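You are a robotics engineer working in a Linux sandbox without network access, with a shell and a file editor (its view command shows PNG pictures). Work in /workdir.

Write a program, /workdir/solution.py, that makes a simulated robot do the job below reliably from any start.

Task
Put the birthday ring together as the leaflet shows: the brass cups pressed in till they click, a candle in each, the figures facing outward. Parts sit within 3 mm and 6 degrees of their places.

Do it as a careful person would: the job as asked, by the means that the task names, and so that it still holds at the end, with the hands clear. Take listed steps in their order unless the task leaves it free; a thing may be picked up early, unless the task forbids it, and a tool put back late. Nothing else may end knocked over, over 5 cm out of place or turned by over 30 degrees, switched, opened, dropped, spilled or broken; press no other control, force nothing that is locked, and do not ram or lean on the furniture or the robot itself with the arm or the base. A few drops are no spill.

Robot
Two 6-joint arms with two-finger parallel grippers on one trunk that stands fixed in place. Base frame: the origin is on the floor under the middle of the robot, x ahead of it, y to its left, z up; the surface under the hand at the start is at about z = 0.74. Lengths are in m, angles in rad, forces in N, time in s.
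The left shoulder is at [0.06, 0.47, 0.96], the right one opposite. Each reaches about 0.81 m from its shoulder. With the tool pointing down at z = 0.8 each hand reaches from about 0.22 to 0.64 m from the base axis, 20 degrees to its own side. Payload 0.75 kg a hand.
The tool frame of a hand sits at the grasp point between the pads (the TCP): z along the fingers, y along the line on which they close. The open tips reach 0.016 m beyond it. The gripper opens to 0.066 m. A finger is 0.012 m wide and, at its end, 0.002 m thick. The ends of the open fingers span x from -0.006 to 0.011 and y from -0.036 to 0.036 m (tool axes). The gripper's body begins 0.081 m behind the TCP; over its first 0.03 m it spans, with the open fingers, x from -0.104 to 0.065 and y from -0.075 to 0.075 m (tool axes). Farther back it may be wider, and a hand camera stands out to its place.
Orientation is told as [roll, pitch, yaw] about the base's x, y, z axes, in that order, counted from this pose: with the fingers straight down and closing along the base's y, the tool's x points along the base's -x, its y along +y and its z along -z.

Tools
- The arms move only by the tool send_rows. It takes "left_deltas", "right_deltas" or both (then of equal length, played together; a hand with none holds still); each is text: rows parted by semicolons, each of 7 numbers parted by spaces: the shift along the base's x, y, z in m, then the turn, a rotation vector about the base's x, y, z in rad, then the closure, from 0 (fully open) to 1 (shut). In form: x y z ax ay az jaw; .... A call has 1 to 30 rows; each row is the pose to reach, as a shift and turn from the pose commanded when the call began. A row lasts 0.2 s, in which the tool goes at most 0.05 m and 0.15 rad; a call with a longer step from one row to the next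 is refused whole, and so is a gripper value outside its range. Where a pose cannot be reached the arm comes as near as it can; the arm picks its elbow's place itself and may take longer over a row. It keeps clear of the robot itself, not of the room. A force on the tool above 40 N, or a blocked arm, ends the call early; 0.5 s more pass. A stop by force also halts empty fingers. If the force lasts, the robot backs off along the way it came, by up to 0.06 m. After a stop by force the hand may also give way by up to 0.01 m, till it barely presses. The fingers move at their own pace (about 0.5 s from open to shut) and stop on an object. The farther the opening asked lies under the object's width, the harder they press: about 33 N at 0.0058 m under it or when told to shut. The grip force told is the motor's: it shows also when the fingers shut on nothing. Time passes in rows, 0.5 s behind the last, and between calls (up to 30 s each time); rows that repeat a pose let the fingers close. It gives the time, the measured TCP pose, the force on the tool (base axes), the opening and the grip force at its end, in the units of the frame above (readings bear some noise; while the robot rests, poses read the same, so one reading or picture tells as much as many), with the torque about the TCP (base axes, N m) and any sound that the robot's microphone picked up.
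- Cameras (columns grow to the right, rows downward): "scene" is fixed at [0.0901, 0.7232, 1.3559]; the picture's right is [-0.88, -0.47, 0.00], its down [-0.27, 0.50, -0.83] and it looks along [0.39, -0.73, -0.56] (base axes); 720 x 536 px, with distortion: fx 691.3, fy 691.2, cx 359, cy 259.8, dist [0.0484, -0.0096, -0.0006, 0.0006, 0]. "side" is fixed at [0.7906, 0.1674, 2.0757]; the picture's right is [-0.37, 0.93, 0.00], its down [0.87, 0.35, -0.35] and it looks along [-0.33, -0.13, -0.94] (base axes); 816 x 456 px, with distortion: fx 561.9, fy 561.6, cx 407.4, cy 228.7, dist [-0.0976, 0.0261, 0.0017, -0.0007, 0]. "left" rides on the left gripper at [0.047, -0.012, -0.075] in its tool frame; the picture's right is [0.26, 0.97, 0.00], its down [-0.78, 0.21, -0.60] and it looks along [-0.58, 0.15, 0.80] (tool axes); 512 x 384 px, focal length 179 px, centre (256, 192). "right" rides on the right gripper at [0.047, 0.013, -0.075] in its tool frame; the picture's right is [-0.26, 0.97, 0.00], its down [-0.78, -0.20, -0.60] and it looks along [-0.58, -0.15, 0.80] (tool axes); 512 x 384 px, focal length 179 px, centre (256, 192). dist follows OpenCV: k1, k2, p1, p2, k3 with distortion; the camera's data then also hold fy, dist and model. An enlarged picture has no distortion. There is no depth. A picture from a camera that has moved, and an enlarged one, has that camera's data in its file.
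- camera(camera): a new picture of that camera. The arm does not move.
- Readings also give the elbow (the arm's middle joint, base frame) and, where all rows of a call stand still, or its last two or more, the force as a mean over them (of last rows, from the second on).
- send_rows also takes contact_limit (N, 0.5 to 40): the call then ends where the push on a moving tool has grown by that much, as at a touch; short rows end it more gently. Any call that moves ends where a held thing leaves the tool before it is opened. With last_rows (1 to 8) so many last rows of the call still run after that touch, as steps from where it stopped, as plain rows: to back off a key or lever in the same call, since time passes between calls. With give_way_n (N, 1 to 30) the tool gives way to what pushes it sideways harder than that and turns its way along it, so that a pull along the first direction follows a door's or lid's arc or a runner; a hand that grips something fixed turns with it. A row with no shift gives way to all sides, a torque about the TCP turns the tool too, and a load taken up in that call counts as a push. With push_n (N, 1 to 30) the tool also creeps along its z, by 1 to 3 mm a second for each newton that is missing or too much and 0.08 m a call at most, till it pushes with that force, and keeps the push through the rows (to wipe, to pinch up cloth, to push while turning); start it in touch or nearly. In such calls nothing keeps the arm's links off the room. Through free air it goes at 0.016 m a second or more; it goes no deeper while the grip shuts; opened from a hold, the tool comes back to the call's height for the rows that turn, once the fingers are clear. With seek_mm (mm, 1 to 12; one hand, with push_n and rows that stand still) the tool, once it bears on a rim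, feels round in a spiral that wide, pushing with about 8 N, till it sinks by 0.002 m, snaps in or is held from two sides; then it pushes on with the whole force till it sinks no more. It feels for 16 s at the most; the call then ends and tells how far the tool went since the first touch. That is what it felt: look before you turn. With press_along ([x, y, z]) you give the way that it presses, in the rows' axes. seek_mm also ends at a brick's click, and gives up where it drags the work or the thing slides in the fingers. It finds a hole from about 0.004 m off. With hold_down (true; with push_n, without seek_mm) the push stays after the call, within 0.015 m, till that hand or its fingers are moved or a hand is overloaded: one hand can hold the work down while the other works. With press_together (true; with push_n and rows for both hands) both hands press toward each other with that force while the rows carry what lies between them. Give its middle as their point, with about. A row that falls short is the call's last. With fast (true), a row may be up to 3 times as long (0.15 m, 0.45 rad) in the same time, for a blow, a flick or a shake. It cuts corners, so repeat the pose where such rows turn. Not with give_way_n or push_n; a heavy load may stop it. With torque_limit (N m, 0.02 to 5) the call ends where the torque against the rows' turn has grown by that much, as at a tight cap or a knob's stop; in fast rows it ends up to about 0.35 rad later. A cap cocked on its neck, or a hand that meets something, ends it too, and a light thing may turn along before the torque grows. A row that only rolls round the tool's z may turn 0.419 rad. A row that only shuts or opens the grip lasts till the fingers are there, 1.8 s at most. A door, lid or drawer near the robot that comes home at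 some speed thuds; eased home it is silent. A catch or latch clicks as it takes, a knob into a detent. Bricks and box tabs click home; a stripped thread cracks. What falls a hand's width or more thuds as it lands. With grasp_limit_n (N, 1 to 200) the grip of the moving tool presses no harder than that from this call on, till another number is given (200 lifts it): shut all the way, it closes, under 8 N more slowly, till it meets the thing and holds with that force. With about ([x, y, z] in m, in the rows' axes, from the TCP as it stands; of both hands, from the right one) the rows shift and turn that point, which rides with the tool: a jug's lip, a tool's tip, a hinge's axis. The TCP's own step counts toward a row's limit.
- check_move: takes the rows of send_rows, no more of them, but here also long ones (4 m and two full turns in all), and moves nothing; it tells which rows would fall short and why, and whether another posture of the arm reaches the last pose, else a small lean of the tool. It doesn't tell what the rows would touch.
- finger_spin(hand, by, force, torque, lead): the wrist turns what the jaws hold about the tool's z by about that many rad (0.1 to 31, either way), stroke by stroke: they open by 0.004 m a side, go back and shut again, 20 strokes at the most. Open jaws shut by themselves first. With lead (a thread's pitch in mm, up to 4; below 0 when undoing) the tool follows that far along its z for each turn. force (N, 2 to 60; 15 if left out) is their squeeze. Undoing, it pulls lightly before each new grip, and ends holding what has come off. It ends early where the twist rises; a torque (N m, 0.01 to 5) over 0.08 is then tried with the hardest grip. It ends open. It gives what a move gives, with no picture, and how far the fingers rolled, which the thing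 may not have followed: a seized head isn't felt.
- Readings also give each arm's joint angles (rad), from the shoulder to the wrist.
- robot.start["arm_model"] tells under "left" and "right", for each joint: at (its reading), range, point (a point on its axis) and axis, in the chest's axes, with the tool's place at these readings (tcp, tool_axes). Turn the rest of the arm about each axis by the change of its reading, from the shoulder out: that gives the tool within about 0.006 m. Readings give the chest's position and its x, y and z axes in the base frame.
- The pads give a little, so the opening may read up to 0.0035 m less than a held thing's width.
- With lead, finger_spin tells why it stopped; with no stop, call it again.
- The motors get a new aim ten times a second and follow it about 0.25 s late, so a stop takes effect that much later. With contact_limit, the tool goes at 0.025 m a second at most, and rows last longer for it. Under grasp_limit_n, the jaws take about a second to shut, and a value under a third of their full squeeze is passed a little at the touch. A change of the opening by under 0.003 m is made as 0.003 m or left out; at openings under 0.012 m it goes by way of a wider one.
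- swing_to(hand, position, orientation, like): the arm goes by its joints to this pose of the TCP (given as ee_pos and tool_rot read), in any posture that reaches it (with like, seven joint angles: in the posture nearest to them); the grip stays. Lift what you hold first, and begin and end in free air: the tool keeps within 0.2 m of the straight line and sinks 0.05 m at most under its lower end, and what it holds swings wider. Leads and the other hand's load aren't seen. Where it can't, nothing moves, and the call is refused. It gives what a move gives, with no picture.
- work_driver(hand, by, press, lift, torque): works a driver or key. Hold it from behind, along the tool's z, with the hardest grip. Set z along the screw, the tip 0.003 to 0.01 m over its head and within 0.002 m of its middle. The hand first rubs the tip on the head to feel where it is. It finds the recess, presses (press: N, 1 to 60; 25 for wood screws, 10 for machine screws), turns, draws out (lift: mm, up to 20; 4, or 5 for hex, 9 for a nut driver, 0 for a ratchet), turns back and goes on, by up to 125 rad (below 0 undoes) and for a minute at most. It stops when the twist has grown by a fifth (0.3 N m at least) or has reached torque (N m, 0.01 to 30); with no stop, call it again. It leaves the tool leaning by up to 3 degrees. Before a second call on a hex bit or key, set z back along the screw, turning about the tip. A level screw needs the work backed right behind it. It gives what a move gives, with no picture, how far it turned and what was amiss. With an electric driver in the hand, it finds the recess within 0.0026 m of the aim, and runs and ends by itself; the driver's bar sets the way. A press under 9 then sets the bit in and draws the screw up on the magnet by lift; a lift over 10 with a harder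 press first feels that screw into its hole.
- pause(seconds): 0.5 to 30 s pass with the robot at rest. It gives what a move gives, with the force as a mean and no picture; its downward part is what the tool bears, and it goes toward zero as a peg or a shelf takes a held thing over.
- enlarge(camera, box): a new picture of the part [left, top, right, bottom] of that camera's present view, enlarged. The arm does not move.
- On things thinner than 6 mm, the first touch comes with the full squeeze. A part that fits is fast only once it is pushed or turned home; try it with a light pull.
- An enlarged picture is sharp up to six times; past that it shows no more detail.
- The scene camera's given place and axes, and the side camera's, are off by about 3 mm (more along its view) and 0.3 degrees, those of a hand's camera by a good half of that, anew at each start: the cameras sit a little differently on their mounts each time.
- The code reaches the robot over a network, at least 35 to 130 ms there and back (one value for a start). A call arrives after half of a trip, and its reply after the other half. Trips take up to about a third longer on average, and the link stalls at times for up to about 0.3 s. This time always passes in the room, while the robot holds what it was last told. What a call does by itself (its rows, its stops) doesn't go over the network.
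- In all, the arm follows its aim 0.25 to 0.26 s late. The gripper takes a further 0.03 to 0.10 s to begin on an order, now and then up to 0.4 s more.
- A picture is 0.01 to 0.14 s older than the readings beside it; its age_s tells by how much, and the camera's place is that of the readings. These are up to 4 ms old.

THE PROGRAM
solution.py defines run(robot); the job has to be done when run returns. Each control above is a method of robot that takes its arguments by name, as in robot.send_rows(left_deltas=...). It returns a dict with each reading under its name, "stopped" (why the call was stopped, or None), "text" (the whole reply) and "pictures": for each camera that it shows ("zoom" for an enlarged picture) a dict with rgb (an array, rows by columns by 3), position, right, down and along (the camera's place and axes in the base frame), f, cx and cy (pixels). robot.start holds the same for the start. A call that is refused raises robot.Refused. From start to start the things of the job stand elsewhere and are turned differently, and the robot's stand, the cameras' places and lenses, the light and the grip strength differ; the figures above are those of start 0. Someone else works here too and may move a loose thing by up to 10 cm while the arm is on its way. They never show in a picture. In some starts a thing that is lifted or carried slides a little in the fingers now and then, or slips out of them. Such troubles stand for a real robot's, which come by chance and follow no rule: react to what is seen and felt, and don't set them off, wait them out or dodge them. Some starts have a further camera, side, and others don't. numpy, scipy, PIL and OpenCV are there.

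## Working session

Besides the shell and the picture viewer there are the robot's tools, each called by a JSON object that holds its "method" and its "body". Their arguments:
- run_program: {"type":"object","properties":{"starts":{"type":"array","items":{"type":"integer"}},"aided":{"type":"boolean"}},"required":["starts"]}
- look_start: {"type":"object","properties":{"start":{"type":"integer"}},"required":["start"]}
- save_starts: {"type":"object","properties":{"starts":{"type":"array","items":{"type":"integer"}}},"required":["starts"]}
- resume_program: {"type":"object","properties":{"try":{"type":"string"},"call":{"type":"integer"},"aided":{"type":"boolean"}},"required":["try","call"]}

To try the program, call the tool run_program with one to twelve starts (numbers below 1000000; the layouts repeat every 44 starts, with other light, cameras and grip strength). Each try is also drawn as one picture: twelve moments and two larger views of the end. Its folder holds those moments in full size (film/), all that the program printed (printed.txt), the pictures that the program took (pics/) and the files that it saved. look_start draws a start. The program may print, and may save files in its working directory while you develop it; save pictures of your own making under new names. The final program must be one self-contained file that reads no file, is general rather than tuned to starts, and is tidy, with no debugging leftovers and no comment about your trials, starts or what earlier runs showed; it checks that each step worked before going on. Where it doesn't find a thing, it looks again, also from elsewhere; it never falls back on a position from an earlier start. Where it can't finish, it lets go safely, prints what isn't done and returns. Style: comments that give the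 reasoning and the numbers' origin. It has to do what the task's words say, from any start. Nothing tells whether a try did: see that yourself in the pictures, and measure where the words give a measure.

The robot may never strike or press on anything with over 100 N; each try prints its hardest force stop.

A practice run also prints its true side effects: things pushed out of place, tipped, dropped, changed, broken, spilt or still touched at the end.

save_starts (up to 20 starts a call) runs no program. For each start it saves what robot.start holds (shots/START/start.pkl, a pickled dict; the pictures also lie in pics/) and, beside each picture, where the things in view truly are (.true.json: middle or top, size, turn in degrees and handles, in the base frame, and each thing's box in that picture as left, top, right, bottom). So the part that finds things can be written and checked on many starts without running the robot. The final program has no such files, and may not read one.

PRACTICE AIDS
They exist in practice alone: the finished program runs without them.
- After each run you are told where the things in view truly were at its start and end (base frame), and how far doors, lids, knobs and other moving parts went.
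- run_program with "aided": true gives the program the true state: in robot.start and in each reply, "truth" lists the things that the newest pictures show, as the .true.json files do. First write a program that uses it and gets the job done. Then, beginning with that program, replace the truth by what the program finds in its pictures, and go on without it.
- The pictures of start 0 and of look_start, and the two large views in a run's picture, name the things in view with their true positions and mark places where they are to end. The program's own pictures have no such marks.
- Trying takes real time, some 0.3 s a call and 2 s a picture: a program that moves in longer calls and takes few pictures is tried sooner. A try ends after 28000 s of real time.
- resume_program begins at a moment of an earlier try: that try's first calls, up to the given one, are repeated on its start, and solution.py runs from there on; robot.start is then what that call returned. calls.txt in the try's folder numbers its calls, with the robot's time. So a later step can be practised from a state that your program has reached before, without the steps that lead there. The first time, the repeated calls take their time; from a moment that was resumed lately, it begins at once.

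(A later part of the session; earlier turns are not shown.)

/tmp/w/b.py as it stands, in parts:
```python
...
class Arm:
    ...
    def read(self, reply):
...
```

```bash
cd /workdir; for r in 056_start277 056_start307 059_start308 059_start318; do echo == $r; awk '/pick red.*final True/{p=1} /SQUARE/{p=0} p' runs/$r/log.txt | sed -n '4,17p' | cut -c1-110; done; cat > /tmp/w/jn.py <<'EOF'
import glob,re,collections
C=collections.defaultdict(list)
for f in sorted(glob.glob('/workdir/runs/05[3469]_*/log.txt')):
    for s in open(f).read().split('STEP')[1:]:
        p=re.search(r'pick (\w+) .*final True',s.split('SQUARE')[0])
        if p: C[p.group(1)].append(len(re.findall(r'to seat',s.split('SQUARE')[0])))
for k,v in C.items(): print(k,sorted(collections.Counter(v).items()))
EOF
python3 /tmp/w/jn.py
```

```text
== 056_start277
  picked w 44.9 held off [ 0.3  0.1  1.1  9.4  4.5 11. ]
   fit o31 yellow 0.97/240 [-0.3  0.1 -0.  -0.1  0.  -2.3]
   fit o32 blue 0.87/119 [-1.3  0.  -0.  -0.1 -0.1 13.6]
   fit o33 red 0.95/285 [ 0.1 -0.  -0.1 -3.1 -2.1 -1.3]
   dip 3 calls [-0.1  0.1 -0.9  1.9 -1.4 -3.1] F [-6.2, 5.8, 7.0]
   dip 7 calls [ 0.9 -0.8  1.4 -4.1 -2.3 -1.7] F [-2.0, 2.8, 7.1]
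   sink 1 calls, to seat 14.1 went [ 0.6 -0.9 -2.4 -7.1 -4.8 -1.2] F [0.5, -0.5, 10.4]
   fit o34 yellow 0.97/226 [ 0.9 -2.2  0.   0.   0.1  3.5]
   fit o35 blue 0.85/121 [-0.7  0.9 -0.  -0.1 -0.1 -2. ]
   fit o36 red 0.99/282 [ -1.3   0.    0.1  -4.  118.6  -3.3]
   dip 3 calls [-1.2  0.8 -2.   3.5  5.9 -4.3] F [-12.8, 16.2, 5.0]
   dip 3 calls [-0.4 -0.1 -2.6 -3.5 -1.1  2.3] F [-4.1, 4.0, 4.6]
   sink 2 calls, to seat 6.8 went [ 0.1 -0.6 -6.7 -3.  -2.  -1.4] F [-12.2, 16.0, 11.5]
   fit o37 yellow 0.92/49 [ 0.8 -1.3  0.   0.1  0.  -3.3] red 0.88/169 [-0.2 -0.  -0.   0.1  0.4 -6.4]
== 056_start307
  picked w 45.1 held off [ 1.3 -0.3  0.8  9.7 -2.2  1.1]
   fit o36 yellow 0.94/169 [ 1.7  1.8  0.   0.1 -0.  -8.1]
   fit o37 blue 0.90/247 [-0.2 -2.4 -0.   0.  -0.   9.4]
   fit o38 red 0.98/272 [-0.1  0.   0.1 -0.4  3.5 -3. ]
   dip 2 calls [-0.4  1.4 -1.5  7.7  1.  -2.5] F [-9.6, 18.3, 4.5]
   dip 6 calls [  0.4  -1.3   2.9  -7.  -11.4  -0.6] F [1.2, -3.1, 8.2]
   sink 1 calls, to seat 16.2 went [ 0.6 -1.1 -0.7 -3.3 -4.7  1.4] F [-3.1, 5.1, 9.3]
   fit o39 yellow 0.94/176 [  0.6   1.3   0.    0.1  -0.  -22.1]
   fit o40 blue 0.84/229 [-0.1 -2.2 -0.   0.1  0.3 -1.4]
   fit o41 red 0.95/274 [  0.1   0.1   0.3  16.7 -10.2  -9.8]
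   dip 2 calls [-0.9  0.4 -2.6  2.8 -0.4 -0.3] F [-6.2, 12.0, 4.3]
   dip 3 calls [ 0.3 -0.4 -1.5  7.2  1.7  2.9] F [1.0, 0.9, 3.2]
   sink 2 calls, to seat 6.6 went [ 0.7 -1.4 -7.2 -6.3 -4.2 -4.7] F [-7.2, 14.2, 10.0]
   fit o42 yellow 0.81/52 [ 1.9 -2.1  0.   0.1 -0.2  2.8] red 0.98/281 [ 0.2  0.4 -0.  -0.4  0.2  5.4]
== 059_start308
  picked w 45.1 held off [-0.3 -0.3  0.1  9.1 -7.7 -0.4]
   fit o48 yellow 0.91/211 [ 0.8  0.7  0.   0.  -0.1 -4.5]
   fit o49 blue 0.89/171 [ 0.5 -1.4 -0.   0.  -0.2 -0.1]
   fit o50 red 0.98/309 [-0.1 -0.   0.2  2.1  3.6  1.6]
   dip 2 calls [-1.   1.  -4.   7.5  4.5  2.3] F [-6.7, 13.7, 4.2]
   dip 2 calls [ 0.3 -0.2  0.9 -1.9 -0.1  3.4] F [-5.2, 10.9, 6.8]
   sink 1 calls, to seat 12.5 went [ 0.1 -0.3 -0.5  4.  -0.2 -1.9] F [-7.3, 14.6, 14.0]
   fit o51 yellow 0.90/211 [-1.1 -1.8  0.   0.1 -0.1 44.3]
   fit o52 blue 0.87/150 [ 1.2 -0.1 -0.   0.  -0.1  9.9]
   fit o53 red 0.88/309 [   0.1   -0.8    0.8 -118.    -6.8   15.4]
   dip 2 calls [-0.4  0.4 -0.8  1.7 -0.2 -0.2] F [-4.9, 8.4, 6.7]
   dip 2 calls [-1.   1.1 -3.1  1.7  1.9  1.5] F [-3.2, 6.6, 3.5]
   sink 2 calls, to seat 6.9 went [ 0.7 -1.6 -6.9 -0.2 -2.8 -4.5] F [-7.4, 18.7, 12.4]
   fit o54 yellow 0.96/95 [-1.4 -0.5  0.  -0.   0.  -5.2] red 1.00/251 [ 0.6 -0.4 -0.  -0.5  0.2 13. ]
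== 059_start318
  picked w 44.8 held off [ -0.2  -0.2  -0.1   4.6 -11.5  -3.2]
   fit o21 yellow 0.73/230 [  0.   -0.9  -0.    0.2  -0.1 -26.5]
   fit o22 blue 0.92/115 [-0.3 -1.3 -0.  -0.  -0.  -3.8]
   fit o23 red 0.38/280 [  0.1  -0.4  -0.9 -19.3 -29.    6. ]
     refit o24 red 0.51/269 [ -0.4  -0.1  -0.6 -27.6 -45.3  31.6]
     refit o25 red 0.83/286 [  4.1  -2.6   0.4 -38.5 -36.   95.4]
   dip 4 calls [-0.2  0.9 -3.1 -0.6  3.6  0.5] F [0.3, 1.1, 4.2]
   dip 2 calls [ 0.  -1.2  2.7 -6.8  2.3  2.1] F [-5.8, 14.0, 7.2]
   sink 1 calls, to seat 15.6 went [ 1.1 -1.3 -0.9 -5.9 -1.3  7.3] F [3.3, -7.9, 9.0]
   fit o26 yellow 0.21/183 [ 1.3 -2.1  0.  -0.   0.1  6.7]
     refit o27 yellow 0.70/181 [ 4.2 -3.4 -0.   0.1 -0.  -1.7]
     refit o28 yellow 0.78/178 [ 4.5 -2.6 -0.  -0.1  0.  -0.4]
   fit o29 blue 0.86/94 [-1.7  1.5 -0.  -0.1 -0.   6.1]
   fit o30 red 0.95/291 [  1.3  -0.9  -0.  -45.9 -64.1   7.2]
blue [(0, 2), (1, 30)]
green [(0, 1), (1, 27), (2, 2), (3, 1)]
yellow [(0, 1), (1, 30), (9, 1)]
red [(0, 1), (1, 24), (2, 4), (3, 2)]
cup [(0, 13), (1, 141), (2, 5), (3, 3)]
candle [(0, 2), (1, 138), (2, 4), (3, 1), (4, 1)]
five [(0, 1), (1, 26)]
flower [(1, 25), (2, 1)]
heart [(1, 25)]
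```

```bash
cd /workdir; ls; wc -l src/*
```

```text
calib.pkl
keep
pics
runs
shots
solution.py
src
start0
tools
      0 src/__pycache__
    118 src/a_geometry.py
    184 src/b_shapes.py
    338 src/c_vision.py
    297 src/d_arm.py
    298 src/e_finding.py
    133 src/f_table.py
    179 src/g_room.py
    337 src/h_world.py
      6 src/header.txt
    181 src/i_plan.py
    304 src/j_errand.py
    325 src/k_job.py
   2700 total
```

```bash
cd /workdir; cat src/k_job.py
```

```text
from j_errand import *


# ---------------------------------------------------------------- the job

PATIENCE = 30                      # for one place: each move counts one, and three if it fails
SQUARE = 1.5 * MM                  # with the joints' other play, that keeps every part within 2.5 mm
SETBACKS = 25                      # after so many in all, more trying is likelier to do harm than good


class Place:
    """A place in the ring: the part that goes there, and its seat in the frame of the quarter that
    holds it. A place can be filled only after the one that it needs."""

    def __init__(self, kind, quarter=None, seat=None, needs=None):
        self.kind, self.quarter, self.seat, self.needs = kind, quarter, seat, needs or quarter
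        self.thing, self.effort = None, 0

    def __str__(self):
        if self.kind in QUARTERS:
            return f"the {self.kind} quarter"
        return f"a {self.kind} in the {self.quarter.kind} quarter"

    @property
    def filled(self):
        return self.thing is not None and self.thing.seated

    @property
    def done(self):
        return self.filled and (self.kind != "cup" or self.thing.clicked)

    def misfit(self, T, under):
        """How far a part at T is shifted and turned from its seat, with the quarter at under."""
        foot = pose(None, KNOB * (self.kind in QUARTERS))
        off = difference(T @ foot, under @ self.seat @ foot)
        yaw = {"cup": 0, "candle": 0, "flower": wrap(2 * off[5]) / 2, "heart": wrap(2 * off[5]) / 2}
        return norm(off[:3]), max(lean_of(T), abs(yaw.get(self.kind, off[5])))


def leaflet_places():
    """All places, in the order of the leaflet's steps."""
    quarters = [Place("blue")]
    for kind in QUARTERS[1:]:
        quarters.append(Place(kind, quarters[-1], NEXT_QUARTER))
    holes = [Place(kind, quarter, seat_in(hole, kind)) for quarter in quarters
             for hole, kind in enumerate(LEAFLET[quarter.kind])]
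    cups = [hole for hole in holes if hole.kind == "cup"]
    candles = [Place("candle", cup.quarter, shifted(cup.seat, UP * (CUP_HEIGHT - DEPTH["candle"])), cup)
               for cup in cups]
    return quarters + cups + candles + [hole for kind in FIGURES for hole in holes if hole.kind == kind]


class Job:
    """Does whichever of the leaflet's steps comes first among those that are not done."""

    def __init__(self, robot):
        self.world, self.places = World(robot), leaflet_places()
        self.site = self.errand = None
        self.force = 20.0          # what the last cup took
        self.shear = np.zeros(3)   # how far the ring was last seen out of square
        self.setbacks = 0

    def undone(self):
        return [place for place in self.places if not place.done]

    @property
    def ring(self):
        """The pose of the ring's centre: where its first quarter lies, or else as planned."""
        blue = self.places[0]
        return blue.thing.T @ pose(None, (0, -RING_RADIUS, 0)) if blue.filled else self.site

    def goal(self, place):
        if place.quarter is None:
            return quarter_places(self.ring)[0]
        return (place.quarter.thing.T if place.quarter.filled else self.goal(place.quarter)) @ place.seat

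    def set_aside(self, thing, tight=False):
        goal = next(self.goal(place) for place in self.places if place.kind == thing.kind and not place.filled)
        move = plan_move(self.world, thing, goal, [*self.ring[:2, 3], 0.115, TABLE], tight)
        if move is None:
            return False
        errand = self.errand = Errand(self.world, thing, move)
        if errand.approach():
            errand.pick()
            errand.put_down(move.end)
        return True

    def unblock(self, thing, goal):
        """Move the loose part away that keeps the hands from a thing or from its goal, if one does."""
        world = self.world
        others = [other for other in world.things if not other.seated and other is not thing and other.kind != "candle"]
        for T in (thing.T, goal):
            others.sort(key=lambda other: norm(other.T[:2, 3] - T[:2, 3]))
            if np.isinf(Stand(world, thing.kind, T, world.room(thing)).costs.min()):
                for count in range(1, 4):
                    if np.isfinite(Stand(world, thing.kind, T, world.room(thing, *others[:count])).costs.min()):
                        if any(self.set_aside(other) for other in others[:count][::-1]):
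                            return True
        return False

    def step(self, place):
        """One pick and place toward filling a place."""
        world = self.world
        if place.filled:
            return self.press(place)
        blocking = in_the_way(world, self.ring) if place.kind in QUARTERS else []
        if any(self.set_aside(thing, tight) for tight in (False, True) for thing in blocking):
            return
        goal = self.goal(place)
        loose = sorted((thing for thing in world.of_kind(place.kind) if not thing.seated),
                       key=lambda thing: norm(thing.T[:2, 3] - goal[:2, 3]))
        if not loose:
            raise Stuck(f"no {place.kind} is to be seen")
        if place.kind == "five":
            world.read_five(loose[0])
        # A part that is in its place already, as one that has dropped into it, is left there.
        off = difference(loose[0].T, goal) * [1, 1, 1, 0, 0, 0.05 * (place.kind in QUARTERS)]
        if norm(off) < 10 * MM and self.accept(place, loose[0]):
            return
        for thing in loose:
            move = plan_move(world, thing, goal)
            if move is not None:
                break
        else:
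            if self.unblock(thing, goal):
                return
            move = plan_move(world, thing, goal, tight=True)
            if move is None:
                raise Stuck(f"no hand can bring the {thing} to its place")
        errand = self.errand = Errand(world, thing, move)
        if not errand.approach():
            return
        errand.pick()
        errand.arm.clicked = False
        if not move.final or place.quarter is None:
            errand.put_down(move.end)
        elif place.kind == QUARTERS[-1]:
            errand.close_ring(place.quarter.thing, self.places[0].thing)
        elif place.kind in QUARTERS:
            errand.join(place.quarter.thing)
        else:
            errand.plug(place.quarter.thing, place.seat)
        thing.clicked = errand.arm.clicked
        if move.final and not self.accept(place, thing):
            raise Missing(thing, "does not sit right")

    def sits(self, place, thing, view):
        """Whether a picture shows a part in its seat. The joints and holes have half a millimetre
        of play, so a part that is not in lies far off; 4.5 mm covers the picture's error in depth."""
        try:
            under, T = self.world.measure(view, [place.quarter.thing, thing], 3 * MM)
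        except Missing:
            return False
        shift, angle = place.misfit(T, under)
        return shift < (3 if place.kind in QUARTERS else 4.5) * MM and (angle < 4.5 * DEG or place.kind == "cup")

    def accept(self, place, thing):
        """Count a place as filled if a close picture shows the part in it."""
        if place.quarter is not None:
            foot = apply(thing.T, KNOB * (place.kind in QUARTERS))
            outline = outline_of(thing.kind, thing.T)
            if place.kind in QUARTERS:
                outline = outline[norm(outline - foot) < 0.05]
            if not any(self.sits(place, thing, view) for view in self.world.close_looks(foot + UP * 0.02, outline)):
                return False
            if place.kind not in QUARTERS:
                thing.put(self.goal(place), place.quarter.thing)
        place.thing, thing.seated = thing, True
        return True

    def press(self, place):
        """Press a cup home by its rim with both fingertips, harder each time till it clicks."""
        world, cup = self.world, place.thing
        for room in (pressing_room(world.room(cup)), world.room(cup)):
            stand = pressing_stand(world, cup.T, room)
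            if np.isfinite(stand.costs.min()):
                break
        else:
            if self.unblock(cup, cup.T):
                return
            raise Stuck("no hand can press a cup home")
        move = Move(world, stand, stand, True)
        arm, tool = move.arm, move.start @ move.grip.T
        tip = lowest_tip(tool)
        world.use(arm)
        arm.jaw = 1 - 18 * MM / OPEN

        def on_rim(T, height):
            return shifted(tool, apply(T, UP * (CUP_HEIGHT + height)) - apply(tool, tip))

        for force in np.arange(self.force, 46, 6):
            world.travel(arm, on_rim(cup.T, 0.018))
            T, = world.measure(arm.close_view(outline_of("cup", cup.T), 0.03), [cup.base])
            arm.clicked = False
            if arm.dip(on_rim(T @ place.seat, 2 * MM), tip):
                arm.press(tip, force)
            arm.lift(0.018)
            if arm.clicked:
                cup.clicked, self.force = True, force
                return
        place.effort += PATIENCE // 3
        raise Trouble("a cup does not click home")

    def square(self):
        """Whatever is put into the ring may push it out of square, by up to 5 mm, as its joints have play.
        The yellow quarter is then drawn back along its chord; once candles stand round it, by its figure."""
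        if not self.places[3].filled:
            return
        world, across = self.world, self.places[2].thing
        handle = next((five for five in world.of_kind("five") if five.seated), across)
        for draws_left in range(4, -1, -1):
            world.see_ring()
            goal = quarter_places(self.ring)[2]
            self.shear = goal[:3, 0] * ((goal - across.T)[:3, 3] @ goal[:3, 0])
            stand = Stand(world, handle.kind, handle.T, world.room(handle))
            if norm(self.shear) < SQUARE or not draws_left or np.isinf(stand.costs.min()):
                return
            errand = self.errand = Errand(world, handle, Move(world, stand, stand, True))
            seat = handle.local
            if errand.approach():
                # A draw comes out a fifth too long on average, and scatters by a millimetre.
                errand.draw(0.8 * self.shear)
                handle.local = seat
                across.T = shifted(across.T, self.shear)

    def look_over(self):
        """See that nothing has come loose; each part has to show in its seat from one side at least.
        Cups that have clicked are fast."""
        doubtful = [place for place in self.places[1:] if place.filled and place.kind != "cup"]
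        for view in self.world.look_round(self.ring[:2, 3]) if doubtful else ():
            doubtful = [place for place in doubtful if not self.sits(place, place.thing, view)]
            if not doubtful:
                return
        if doubtful:
            raise Missing(doubtful[0].thing, "is not to be seen in its place")

    def review(self):
        """After a search: which of the quarters still lie joined, and on a site that will do.
        Once they carry something, they are not taken up again."""
        ring = self.world.ring
        if any(place.filled for place in self.places[4:]):
            return
        for place in self.places[1:4]:
            if place.filled:
                shift, _ = place.misfit(place.thing.T, place.quarter.thing.T)
                place.thing.seated = place.quarter.filled and shift < APART * 0.75
        if ring and len(self.world.ring) == 1:
            ring[0].seated = norm(difference(self.ring, self.site) * [1, 1, 0, 0, 0, 0.1]) < APART

    def recover(self, trouble):
        """Get the hand clear, and look for what is not where it was thought to be. A part that has
        dropped or jammed may have knocked others, or met one, so then the whole table is searched."""
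        world, troubles = self.world, [trouble]
        touched = self.errand is not None and self.errand.origin is not None
        for clear in (Errand.give_up, Errand.give_up, Errand.abandon, Errand.abandon):
            try:
                if self.errand:
                    clear(self.errand)
                self.errand = None
                lost = {trouble.thing for trouble in troubles if isinstance(trouble, Missing)} & {*world.things}
                found = [thing for thing in lost if world.find_again(thing)]
                if touched or len(found) < len(lost) or any(isinstance(trouble, Stuck) for trouble in troubles):
                    world.survey(sure=found)
                return self.review()
            except Trouble as again:
                troubles.append(again)
        raise troubles[-1]

    def attempt(self, action, *arguments):
        """Whether an action went through; if not, all is made ready for another go."""
        self.errand = None
        try:
            action(*arguments)
            return True
        except Trouble as trouble:
            print(f"Looking again, since {trouble}.")
            self.recover(trouble)
        self.setbacks += 1
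        if self.setbacks == SETBACKS:
            raise Trouble("too much has gone wrong")
        return False

    def next_place(self):
        return next((place for place in self.undone() if place.effort < PATIENCE
                     and (place.needs is None or place.needs.filled)), None)

    def prepare(self):
        self.world.begin()
        for _ in range(2):
            self.site = plan_ring(self.world)
            if self.site is not None:
                return
            self.world.survey()
        raise Trouble("there is no room for the ring")

    def build(self):
        """The ring is squared when it has been closed, and again when it is full."""
        for _ in range(3):
            while place := self.next_place():
                place.effort += 1 if self.attempt(self.step, place) else 3
                if place is self.places[3]:
                    self.attempt(self.square)
            if self.attempt(self.square) and self.attempt(self.look_over):
                return
        raise Trouble("the ring does not pass the last look")

    def withdraw(self):
        if self.errand and self.errand.held is not None:
            self.errand.abandon()
        with contextlib.suppress(Trouble):
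            self.world.use(None)


def run(robot):
    job = Job(robot)
    try:
        job.prepare()
        job.build()
    except (Trouble, robot.Refused) as trouble:
        print(f"Giving up, since {trouble}.")
    job.withdraw()
    for place in job.undone():
        print(f"Not done: {place}{', which has not clicked' * place.filled}.")
    if norm(job.shear) > 2.5 * MM:
        print(f"Not done: the ring lies {norm(job.shear) / MM:.0f} mm out of square.")
```

```bash
cd /workdir; cat src/j_errand.py
```

```text
from i_plan import *


# ---------------------------------------------------------------- picking and placing

TIPS = np.array([(x, 0, 16) for x in (-1, 7.3)]) * MM    # the ends of the fingers' last edge
# The chamfers take a part from 2 mm off. After three misses at the middle, it is tried round it.
TRIES = np.vstack([np.zeros((3, 2)), arc(0, 0, 1.5, 0, 576, 5)]) * MM
OVER_RING = UP * (RING_HEIGHT + 15 * MM)


def lowest_tip(tool):
    return TIPS[apply(tool, TIPS)[:, 2].argmin()]


class Errand:
    """One pick and place. While the part is gripped, held is its pose in the tool frame."""

    def __init__(self, world, thing, move):
        self.world, self.thing, self.kind, self.move = world, thing, thing.kind, move
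        self.arm, self.grip, self.opening = move.arm, move.grip, move.grip.opening(move.skew)
        self.held = self.origin = None

    def over(self, tool, T):
        """A tool pose raised till the fingertips are 15 mm over the part at T."""
        top = outline_of(self.kind, T)[:, 2].max()
        return shifted(tool, UP * (top + 15 * MM - apply(tool, TIPS)[:, 2].min()))

    def holds(self):
        # The pads give, so the opening reads up to 3.5 mm under the part's width.
        return self.held is not None and -4.5 * MM < self.arm.width - self.grip.width < 3 * MM

    def check(self, moved=True):
        """Make sure that a move ran to its end with the part still in the fingers."""
        if self.held is not None:
            self.thing.put(self.arm.T @ self.held)
            if not self.holds():
                raise Missing(self.thing, "slipped out of the fingers")
        if not moved:
            raise Trouble(f"the {self.arm.name} arm was stopped: {self.arm.stop}")

    def approach(self):
        """Look at the part from close above; False if the move has to be planned again."""
        arm, thing, planned = self.arm, self.thing, self.move.start
        self.world.use(arm)
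        thing.T, arm.jaw = planned, 1 - self.opening / OPEN
        self.world.travel(arm, self.over(self.grip.tool(planned, self.move.skew), planned))
        self.origin, = self.world.measure(arm.close_view(outline_of(self.kind, planned)), [thing], 5 * MM)
        off = difference(thing.T, planned)
        return norm(off[:2]) < 4 * MM and norm(off[3:]) < 8 * DEG

    def grasp(self):
        """Shut the fingers on the part; returns its pose in the tool frame."""
        arm, tool = self.arm, self.grip.tool(self.origin, self.move.skew)
        self.check(arm.glide(tool, 0.008))
        for _ in range(5):
            # Sideways the fingers centre the part; along their width and length they do not.
            if norm(((arm.T[:3, 3] - tool[:3, 3]) @ tool[:3, :3]) * [1, 0.7, 1]) > 2.2 * MM:
                step = arm.joints(tool) - arm.q
                self.check(arm.nudge(step * (np.abs(step) > [0.001, 0.001, 0.002, 0.01, 0.008, 0.02])))
        if norm(arm.T[:3, 3] - tool[:3, 3]) > 5 * MM:
            raise Missing(self.thing, "cannot be reached by the fingers")
        pinch = apply(inverse(arm.T) @ tool, PINCH)
        arm.set_jaw(0)
        return shifted(inverse(self.grip.T), (pinch - PINCH) * [1, 0, 1])

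    def open_up(self):
        """Open the fingers and rise clear of the part."""
        arm = self.arm
        arm.set_jaw(self.opening)
        self.check(arm.lift(self.over(arm.T, self.thing.T)[2, 3] - arm.T[2, 3]))

    def draw(self, shift):
        """Slide a part of the ring a little way along the table, without taking it out of its seat."""
        self.origin = pose(self.move.start[:3, :3], self.origin[:3, 3])
        tool = shifted(self.origin, shift + UP * MM) @ inverse(self.grasp())
        self.check(self.arm.dip(tool, PINCH, height=1 * MM) and self.arm.relax())
        self.open_up()

    def pick(self):
        self.held = self.grasp()
        self.check()
        self.check(self.arm.lift(0.03))
        self.see_held(self.arm.close_view(outline_of(self.kind, self.thing.T)), self.move.skew)

    def see_held(self, view, skew=0.0):
        """Fit the held part; between the pads it can slide and swivel, but hardly move across them.
        Friction may have kept a part that was taken askew from turning all the way."""
        tool = view.tool

        def fitted(T, x=0.0, z=0.0, swivel=0.0, twist=0.7 * DEG, yaw=0.0):
            pinch = apply(tool, PINCH)
            T = pose(turn(tool[:3, 1] * swivel + UP * yaw), pinch + tool[:3, :3] @ [x, 0, z]) @ shifted(T, -pinch)
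            prior = spread([2 * MM, 0.4 * MM, 1.3 * MM], [twist, 3 * DEG, twist], tool[:3, :3])
            # That holds at the pinch, and is carried over to the part's origin.
            lever = np.eye(6)
            lever[:3, 3:] = cross(np.eye(3), pinch - T[:3, 3]).T
            body = Body(self.kind, T, lever.T @ prior @ lever)
            fit([view], [body], None, (), narrowing(3 * MM * view.f / 0.1))
            return body

        body = max((fitted(tool @ self.held, twist=0.7 * DEG + abs(skew) / 4, yaw=-angle)
                    for angle in {0, skew / 2, skew}), key=lambda body: body.score)
        for _ in range(3):
            # A part that has slid by more than 3 mm is found only from a start that is nearer to it.
            # Most parts then score about 0.5, but a cup's circles still fit when it has swivelled.
            if body.score > (0.94 if self.kind == "cup" else 0.68):
                break
            starts = itertools.product((0, -4 * MM, 4 * MM), (0, 4 * MM), (0, -8 * DEG, 8 * DEG))
            bodies = [fitted(body.T, *start, 1.5 * DEG) for start in starts]
            if self.kind == "cup" and lean_of(self.origin) > 10 * DEG:
                # Taken lying, a cup may point anywhere, as the pads touch only its rim.
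                tilted = turned(body.T, UP * CUP_HEIGHT, tiltings(8 * DEG, 32 * DEG))
                bodies += [fitted(T, twist=3 * DEG) for T in tilted]
            best = max(bodies, key=lambda body: body.score)
            if best.score < body.score + 0.05 or best.matched <= body.matched:
                break
            body = best
        if body.score < 0.68 and self.kind in FIGURES:
            # Taken by its rounded edges, a figure may also roll between the pads and ride up on them.
            rolled = turned(tool @ self.held, apply(self.grip.T, PINCH), [0 * UP] + tiltings(15 * DEG, 30 * DEG))
            bodies = [Body(self.kind, T @ pose(None, UP * rise), spread(4 * MM, 8 * DEG))
                      for T in rolled for rise in (0, -6 * MM, 6 * MM)]
            body = max(body, best_fit([view], bodies, ()), key=lambda body: body.score)
        if body.score < FITS:
            raise Missing(self.thing, "cannot be made out in the fingers")
        self.held = inverse(tool) @ body.T

    def carry(self, T):
        try:
            self.world.travel(self.arm, T @ inverse(self.held), self.thing, self.held)
        finally:
            self.check()

    def hover(self, T):
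        """Bring the held part to a pose, and see how it lies in the fingers there."""
        self.carry(T)
        self.see_held(self.arm.close_view(outline_of(self.kind, self.thing.T)))

    def bring_to(self, T):
        """The tool's pose that puts the held part at T, or at the nearest pose that looks the same."""
        now = self.arm.T @ self.held
        if self.kind in ("cup", "candle") and T[2, 2] > 0.9:
            T = pose(aligning(now[:3, 2], T[:3, 2]) @ now[:3, :3], T[:3, 3])
        else:
            T = min(twins(self.kind, T), key=lambda twin: norm(difference(twin, now)[3:]))
        return T @ inverse(self.held)

    def height_over(self, T):
        return (self.arm.T @ self.held)[2, 3] - T[2, 3]

    def sinks_into(self, seat):
        """Go down till something bears the part, and tell whether it has then come to its seat."""
        moved = self.arm.sink(self.height_over(seat) + 4 * MM)
        seated = self.height_over(seat) < 4.5 * MM
        self.check(moved or seated)
        return seated

    def let_go(self, base=None):
        self.arm.relax()
        self.thing.put(self.arm.T @ self.held, base)
        self.held = None
        self.open_up()

    def put_down(self, T):
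        arm, thing = self.arm, self.thing
        self.hover(shifted(T, UP * 15 * MM))
        self.check(arm.glide(shifted(T, UP * 3 * MM) @ inverse(self.held), 0.004))
        if not self.sinks_into(T):
            raise Trouble(f"something lies under the {thing}")
        self.let_go()
        thing.T = shifted(T, (thing.T[:3, 3] - T[:3, 3]) * [1, 1, 0])
        self.world.measure(arm.close_view(outline_of(self.kind, thing.T)), [thing])

    def tries(self):
        """The offsets at which to try a seat. A part that swivels in the fingers by more than it does
        in sliding meets something with one end, and then more trying would not help."""
        first = self.held
        for offset in TRIES:
            yield offset
            if norm(difference(self.held, first)[3:]) > 15 * DEG:
                break
        raise Missing(self.thing, "does not go in")

    def insert(self, locate, point, span=0.0):
        """Lower the part into its seat, which locate looks for, with the given point of it first."""
        arm, depth = self.arm, DEPTH[self.kind]
        for offset in self.tries():
            seat = locate()
            entry = shifted(seat, np.r_[offset, depth - 1 * MM])
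            self.check(arm.dip(self.bring_to(entry), apply(self.held, point), span))
            if self.sinks_into(seat):
                return
            # The part stands on the rim of its seat. That tells its height, and so its distance
            # along the line of sight, which is what a picture tells least well.
            sight = unit(apply(arm.T @ self.held, point) - (arm.T @ arm.eye)[:3, 3])
            lower = 0.6 * np.clip(self.height_over(seat) - depth + 1 * MM, -3 * MM, 3 * MM)
            self.held = shifted(self.held, sight @ arm.T[:3, :3] * lower / max(-sight[2], 0.6))
            self.check(arm.lift(max(depth + 12 * MM - self.height_over(seat), 5 * MM)))

    def see_past(self, quarter, points, hover):
        """Where a quarter is, seen from near a hovering pose of the held part, but so that neither
        it nor the hand hides these points of the quarter's own frame."""
        arm, tool, points = self.arm, hover @ inverse(self.held), apply(quarter.T, points)
        whole = HandView(arm, arm.frame)
        cover = cv2.dilate(whole.hidden | whole.draw(SOLIDS[self.kind], arm.T @ self.held), np.ones((7, 7)))
        room = self.world.room(self.thing)
        load = np.vstack([hand_points(arm, arm.width), apply(self.held, part_points(self.kind))])

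        def worth(T):
            pixels = whole.project(apply(arm.T @ inverse(T), points))
            shown = np.mean(whole.inside(pixels, 10) & ~whole.lookup(cover, pixels))
            # The flatter the line of sight, the more an error in height shows as one in place.
            sight = (T @ arm.eye)[:3, 3] - points.mean(0)
            slant = max(norm(sight[:2]) / sight[2] - max(0.5, np.tan(lean_of(T @ pose(DOWN))) + 0.3), 0)
            return min(shown, 0.85) - slant - norm(T[:3, 3] - tool[:3, 3]) / 0.2

        steps = np.array([-110, -80, -60, -40, -25, -12, 0, 12, 25, 40, 60, 80, 110]) * MM
        poses = sorted((shifted(tool, (x, y, z)) for x in steps for y in steps for z in (0, 0.02, 0.04)), key=worth)
        best = next((T for T in poses[::-1] if arm.reaches(T) and room.clearance(apply(T, load)) >= 8 * MM
                     and arm.joints(T)[2] > min(arm.joints(tool)[2], EASY_ELBOW) - 0.02), tool)
        self.carry(best @ self.held)
        return self.world.measure(arm.close_view(points, 0.025), [quarter], held=(self.thing, self.held))[0]

    def plug(self, quarter, seat):
        """Set a cup, candle or figure into a quarter, in whose frame seat is its pose."""
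        depth = DEPTH[self.kind]
        mouth = apply(seat, np.insert(arc(0, 0, CUP_RIM, 0, 360, 24), 2, depth, axis=1))
        raised = UP * (depth + 12 * MM)

        def locate():
            T = self.see_past(quarter, mouth, shifted(self.move.end, raised)) @ seat
            self.hover(self.bring_to(shifted(T, raised)) @ self.held)
            return T

        self.insert(locate, np.zeros(3))
        self.let_go(quarter)

    def see_end(self, quarter, end):
        """Where a quarter is, seen by its knob or its socket."""
        rim = SOLIDS[self.kind][0].rings[-1]
        return self.see_past(quarter, rim[norm(rim - end) < 0.055], shifted(self.move.end, OVER_RING))

    def join(self, before):
        """Lower a quarter's knob into the socket before it."""
        def locate():
            seat = self.see_end(before, SOCKET) @ NEXT_QUARTER
            self.hover(shifted(seat, OVER_RING))
            return seat

        self.insert(locate, KNOB, 0.04)
        self.let_go()
        self.thing.T = before.T @ NEXT_QUARTER

    def close_ring(self, before, after):
        """Lower the last quarter into both joints. The play of the others leaves its gap up to 4 mm
        off. So it goes in tilted, knob first, which draws the quarter before it along till its own
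        socket, 9 mm higher, is over the knob after it."""
        arm = self.arm
        for offset in self.tries():
            seat = self.see_end(before, SOCKET) @ NEXT_QUARTER
            first, second = apply(seat, KNOB), apply(self.see_end(after, KNOB), KNOB)
            level = aligning(unit(apply(seat, SOCKET) - first), unit(second - first)) @ seat[:3, :3]
            tilted = level @ rot_y(4.5 * DEG)
            self.hover(pose(tilted, first - tilted @ KNOB + OVER_RING))
            knob_in, socket_in = (pose(tilted, place - tilted @ end + np.r_[offset, RING_HEIGHT - 1 * MM])
                                  for end, place in ((KNOB, first), (SOCKET, second)))
            self.check(arm.dip(self.bring_to(knob_in), apply(self.held, KNOB), 0.06))
            self.check(arm.glide(self.bring_to(shifted(knob_in, -UP * 4.5 * MM))))
            self.check(arm.dip(self.bring_to(socket_in), apply(self.held, SOCKET), 0.06, 4.5 * MM))
            seat = pose(level, second - level @ SOCKET)
            self.check(arm.glide(self.bring_to(shifted(seat, UP * 8 * MM))))
            if self.sinks_into(seat):
                self.let_go()
                self.thing.T = seat
                return
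            self.check(arm.lift(OVER_RING[2] - self.height_over(seat)))

    def give_up(self):
        """After trouble: put back what is still held, and get the hand clear. A part that had to be
        taken askew goes to its spare place instead, where it stays in reach even if it tips over."""
        arm, back = self.arm, self.move.end if self.move.skew else self.origin
        if self.holds():
            self.carry(shifted(back, UP * 0.03))
            with contextlib.suppress(Trouble):
                self.see_held(arm.close_view(outline_of(self.kind, self.thing.T)))
            if self.kind == "candle" and back[2, 2] > 0.9:
                self.insert(lambda: back, np.zeros(3))     # into the hole in its rack
            else:
                self.check(arm.dip(self.bring_to(shifted(back, UP * 15 * MM)), self.held[:3, 3]))
                self.sinks_into(back)
            self.let_go()
            self.thing.T = back
        else:
            self.held = None
            arm.set_jaw(max(self.opening, arm.width))
            arm.lift(0.04)

    def abandon(self):
        """Set down what is held wherever the hand is."""
        if self.holds():
            self.arm.sink(outline_of(self.kind, self.arm.T @ self.held)[:, 2].min() - TABLE + 4 * MM)
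        self.held = None
        self.give_up()
```

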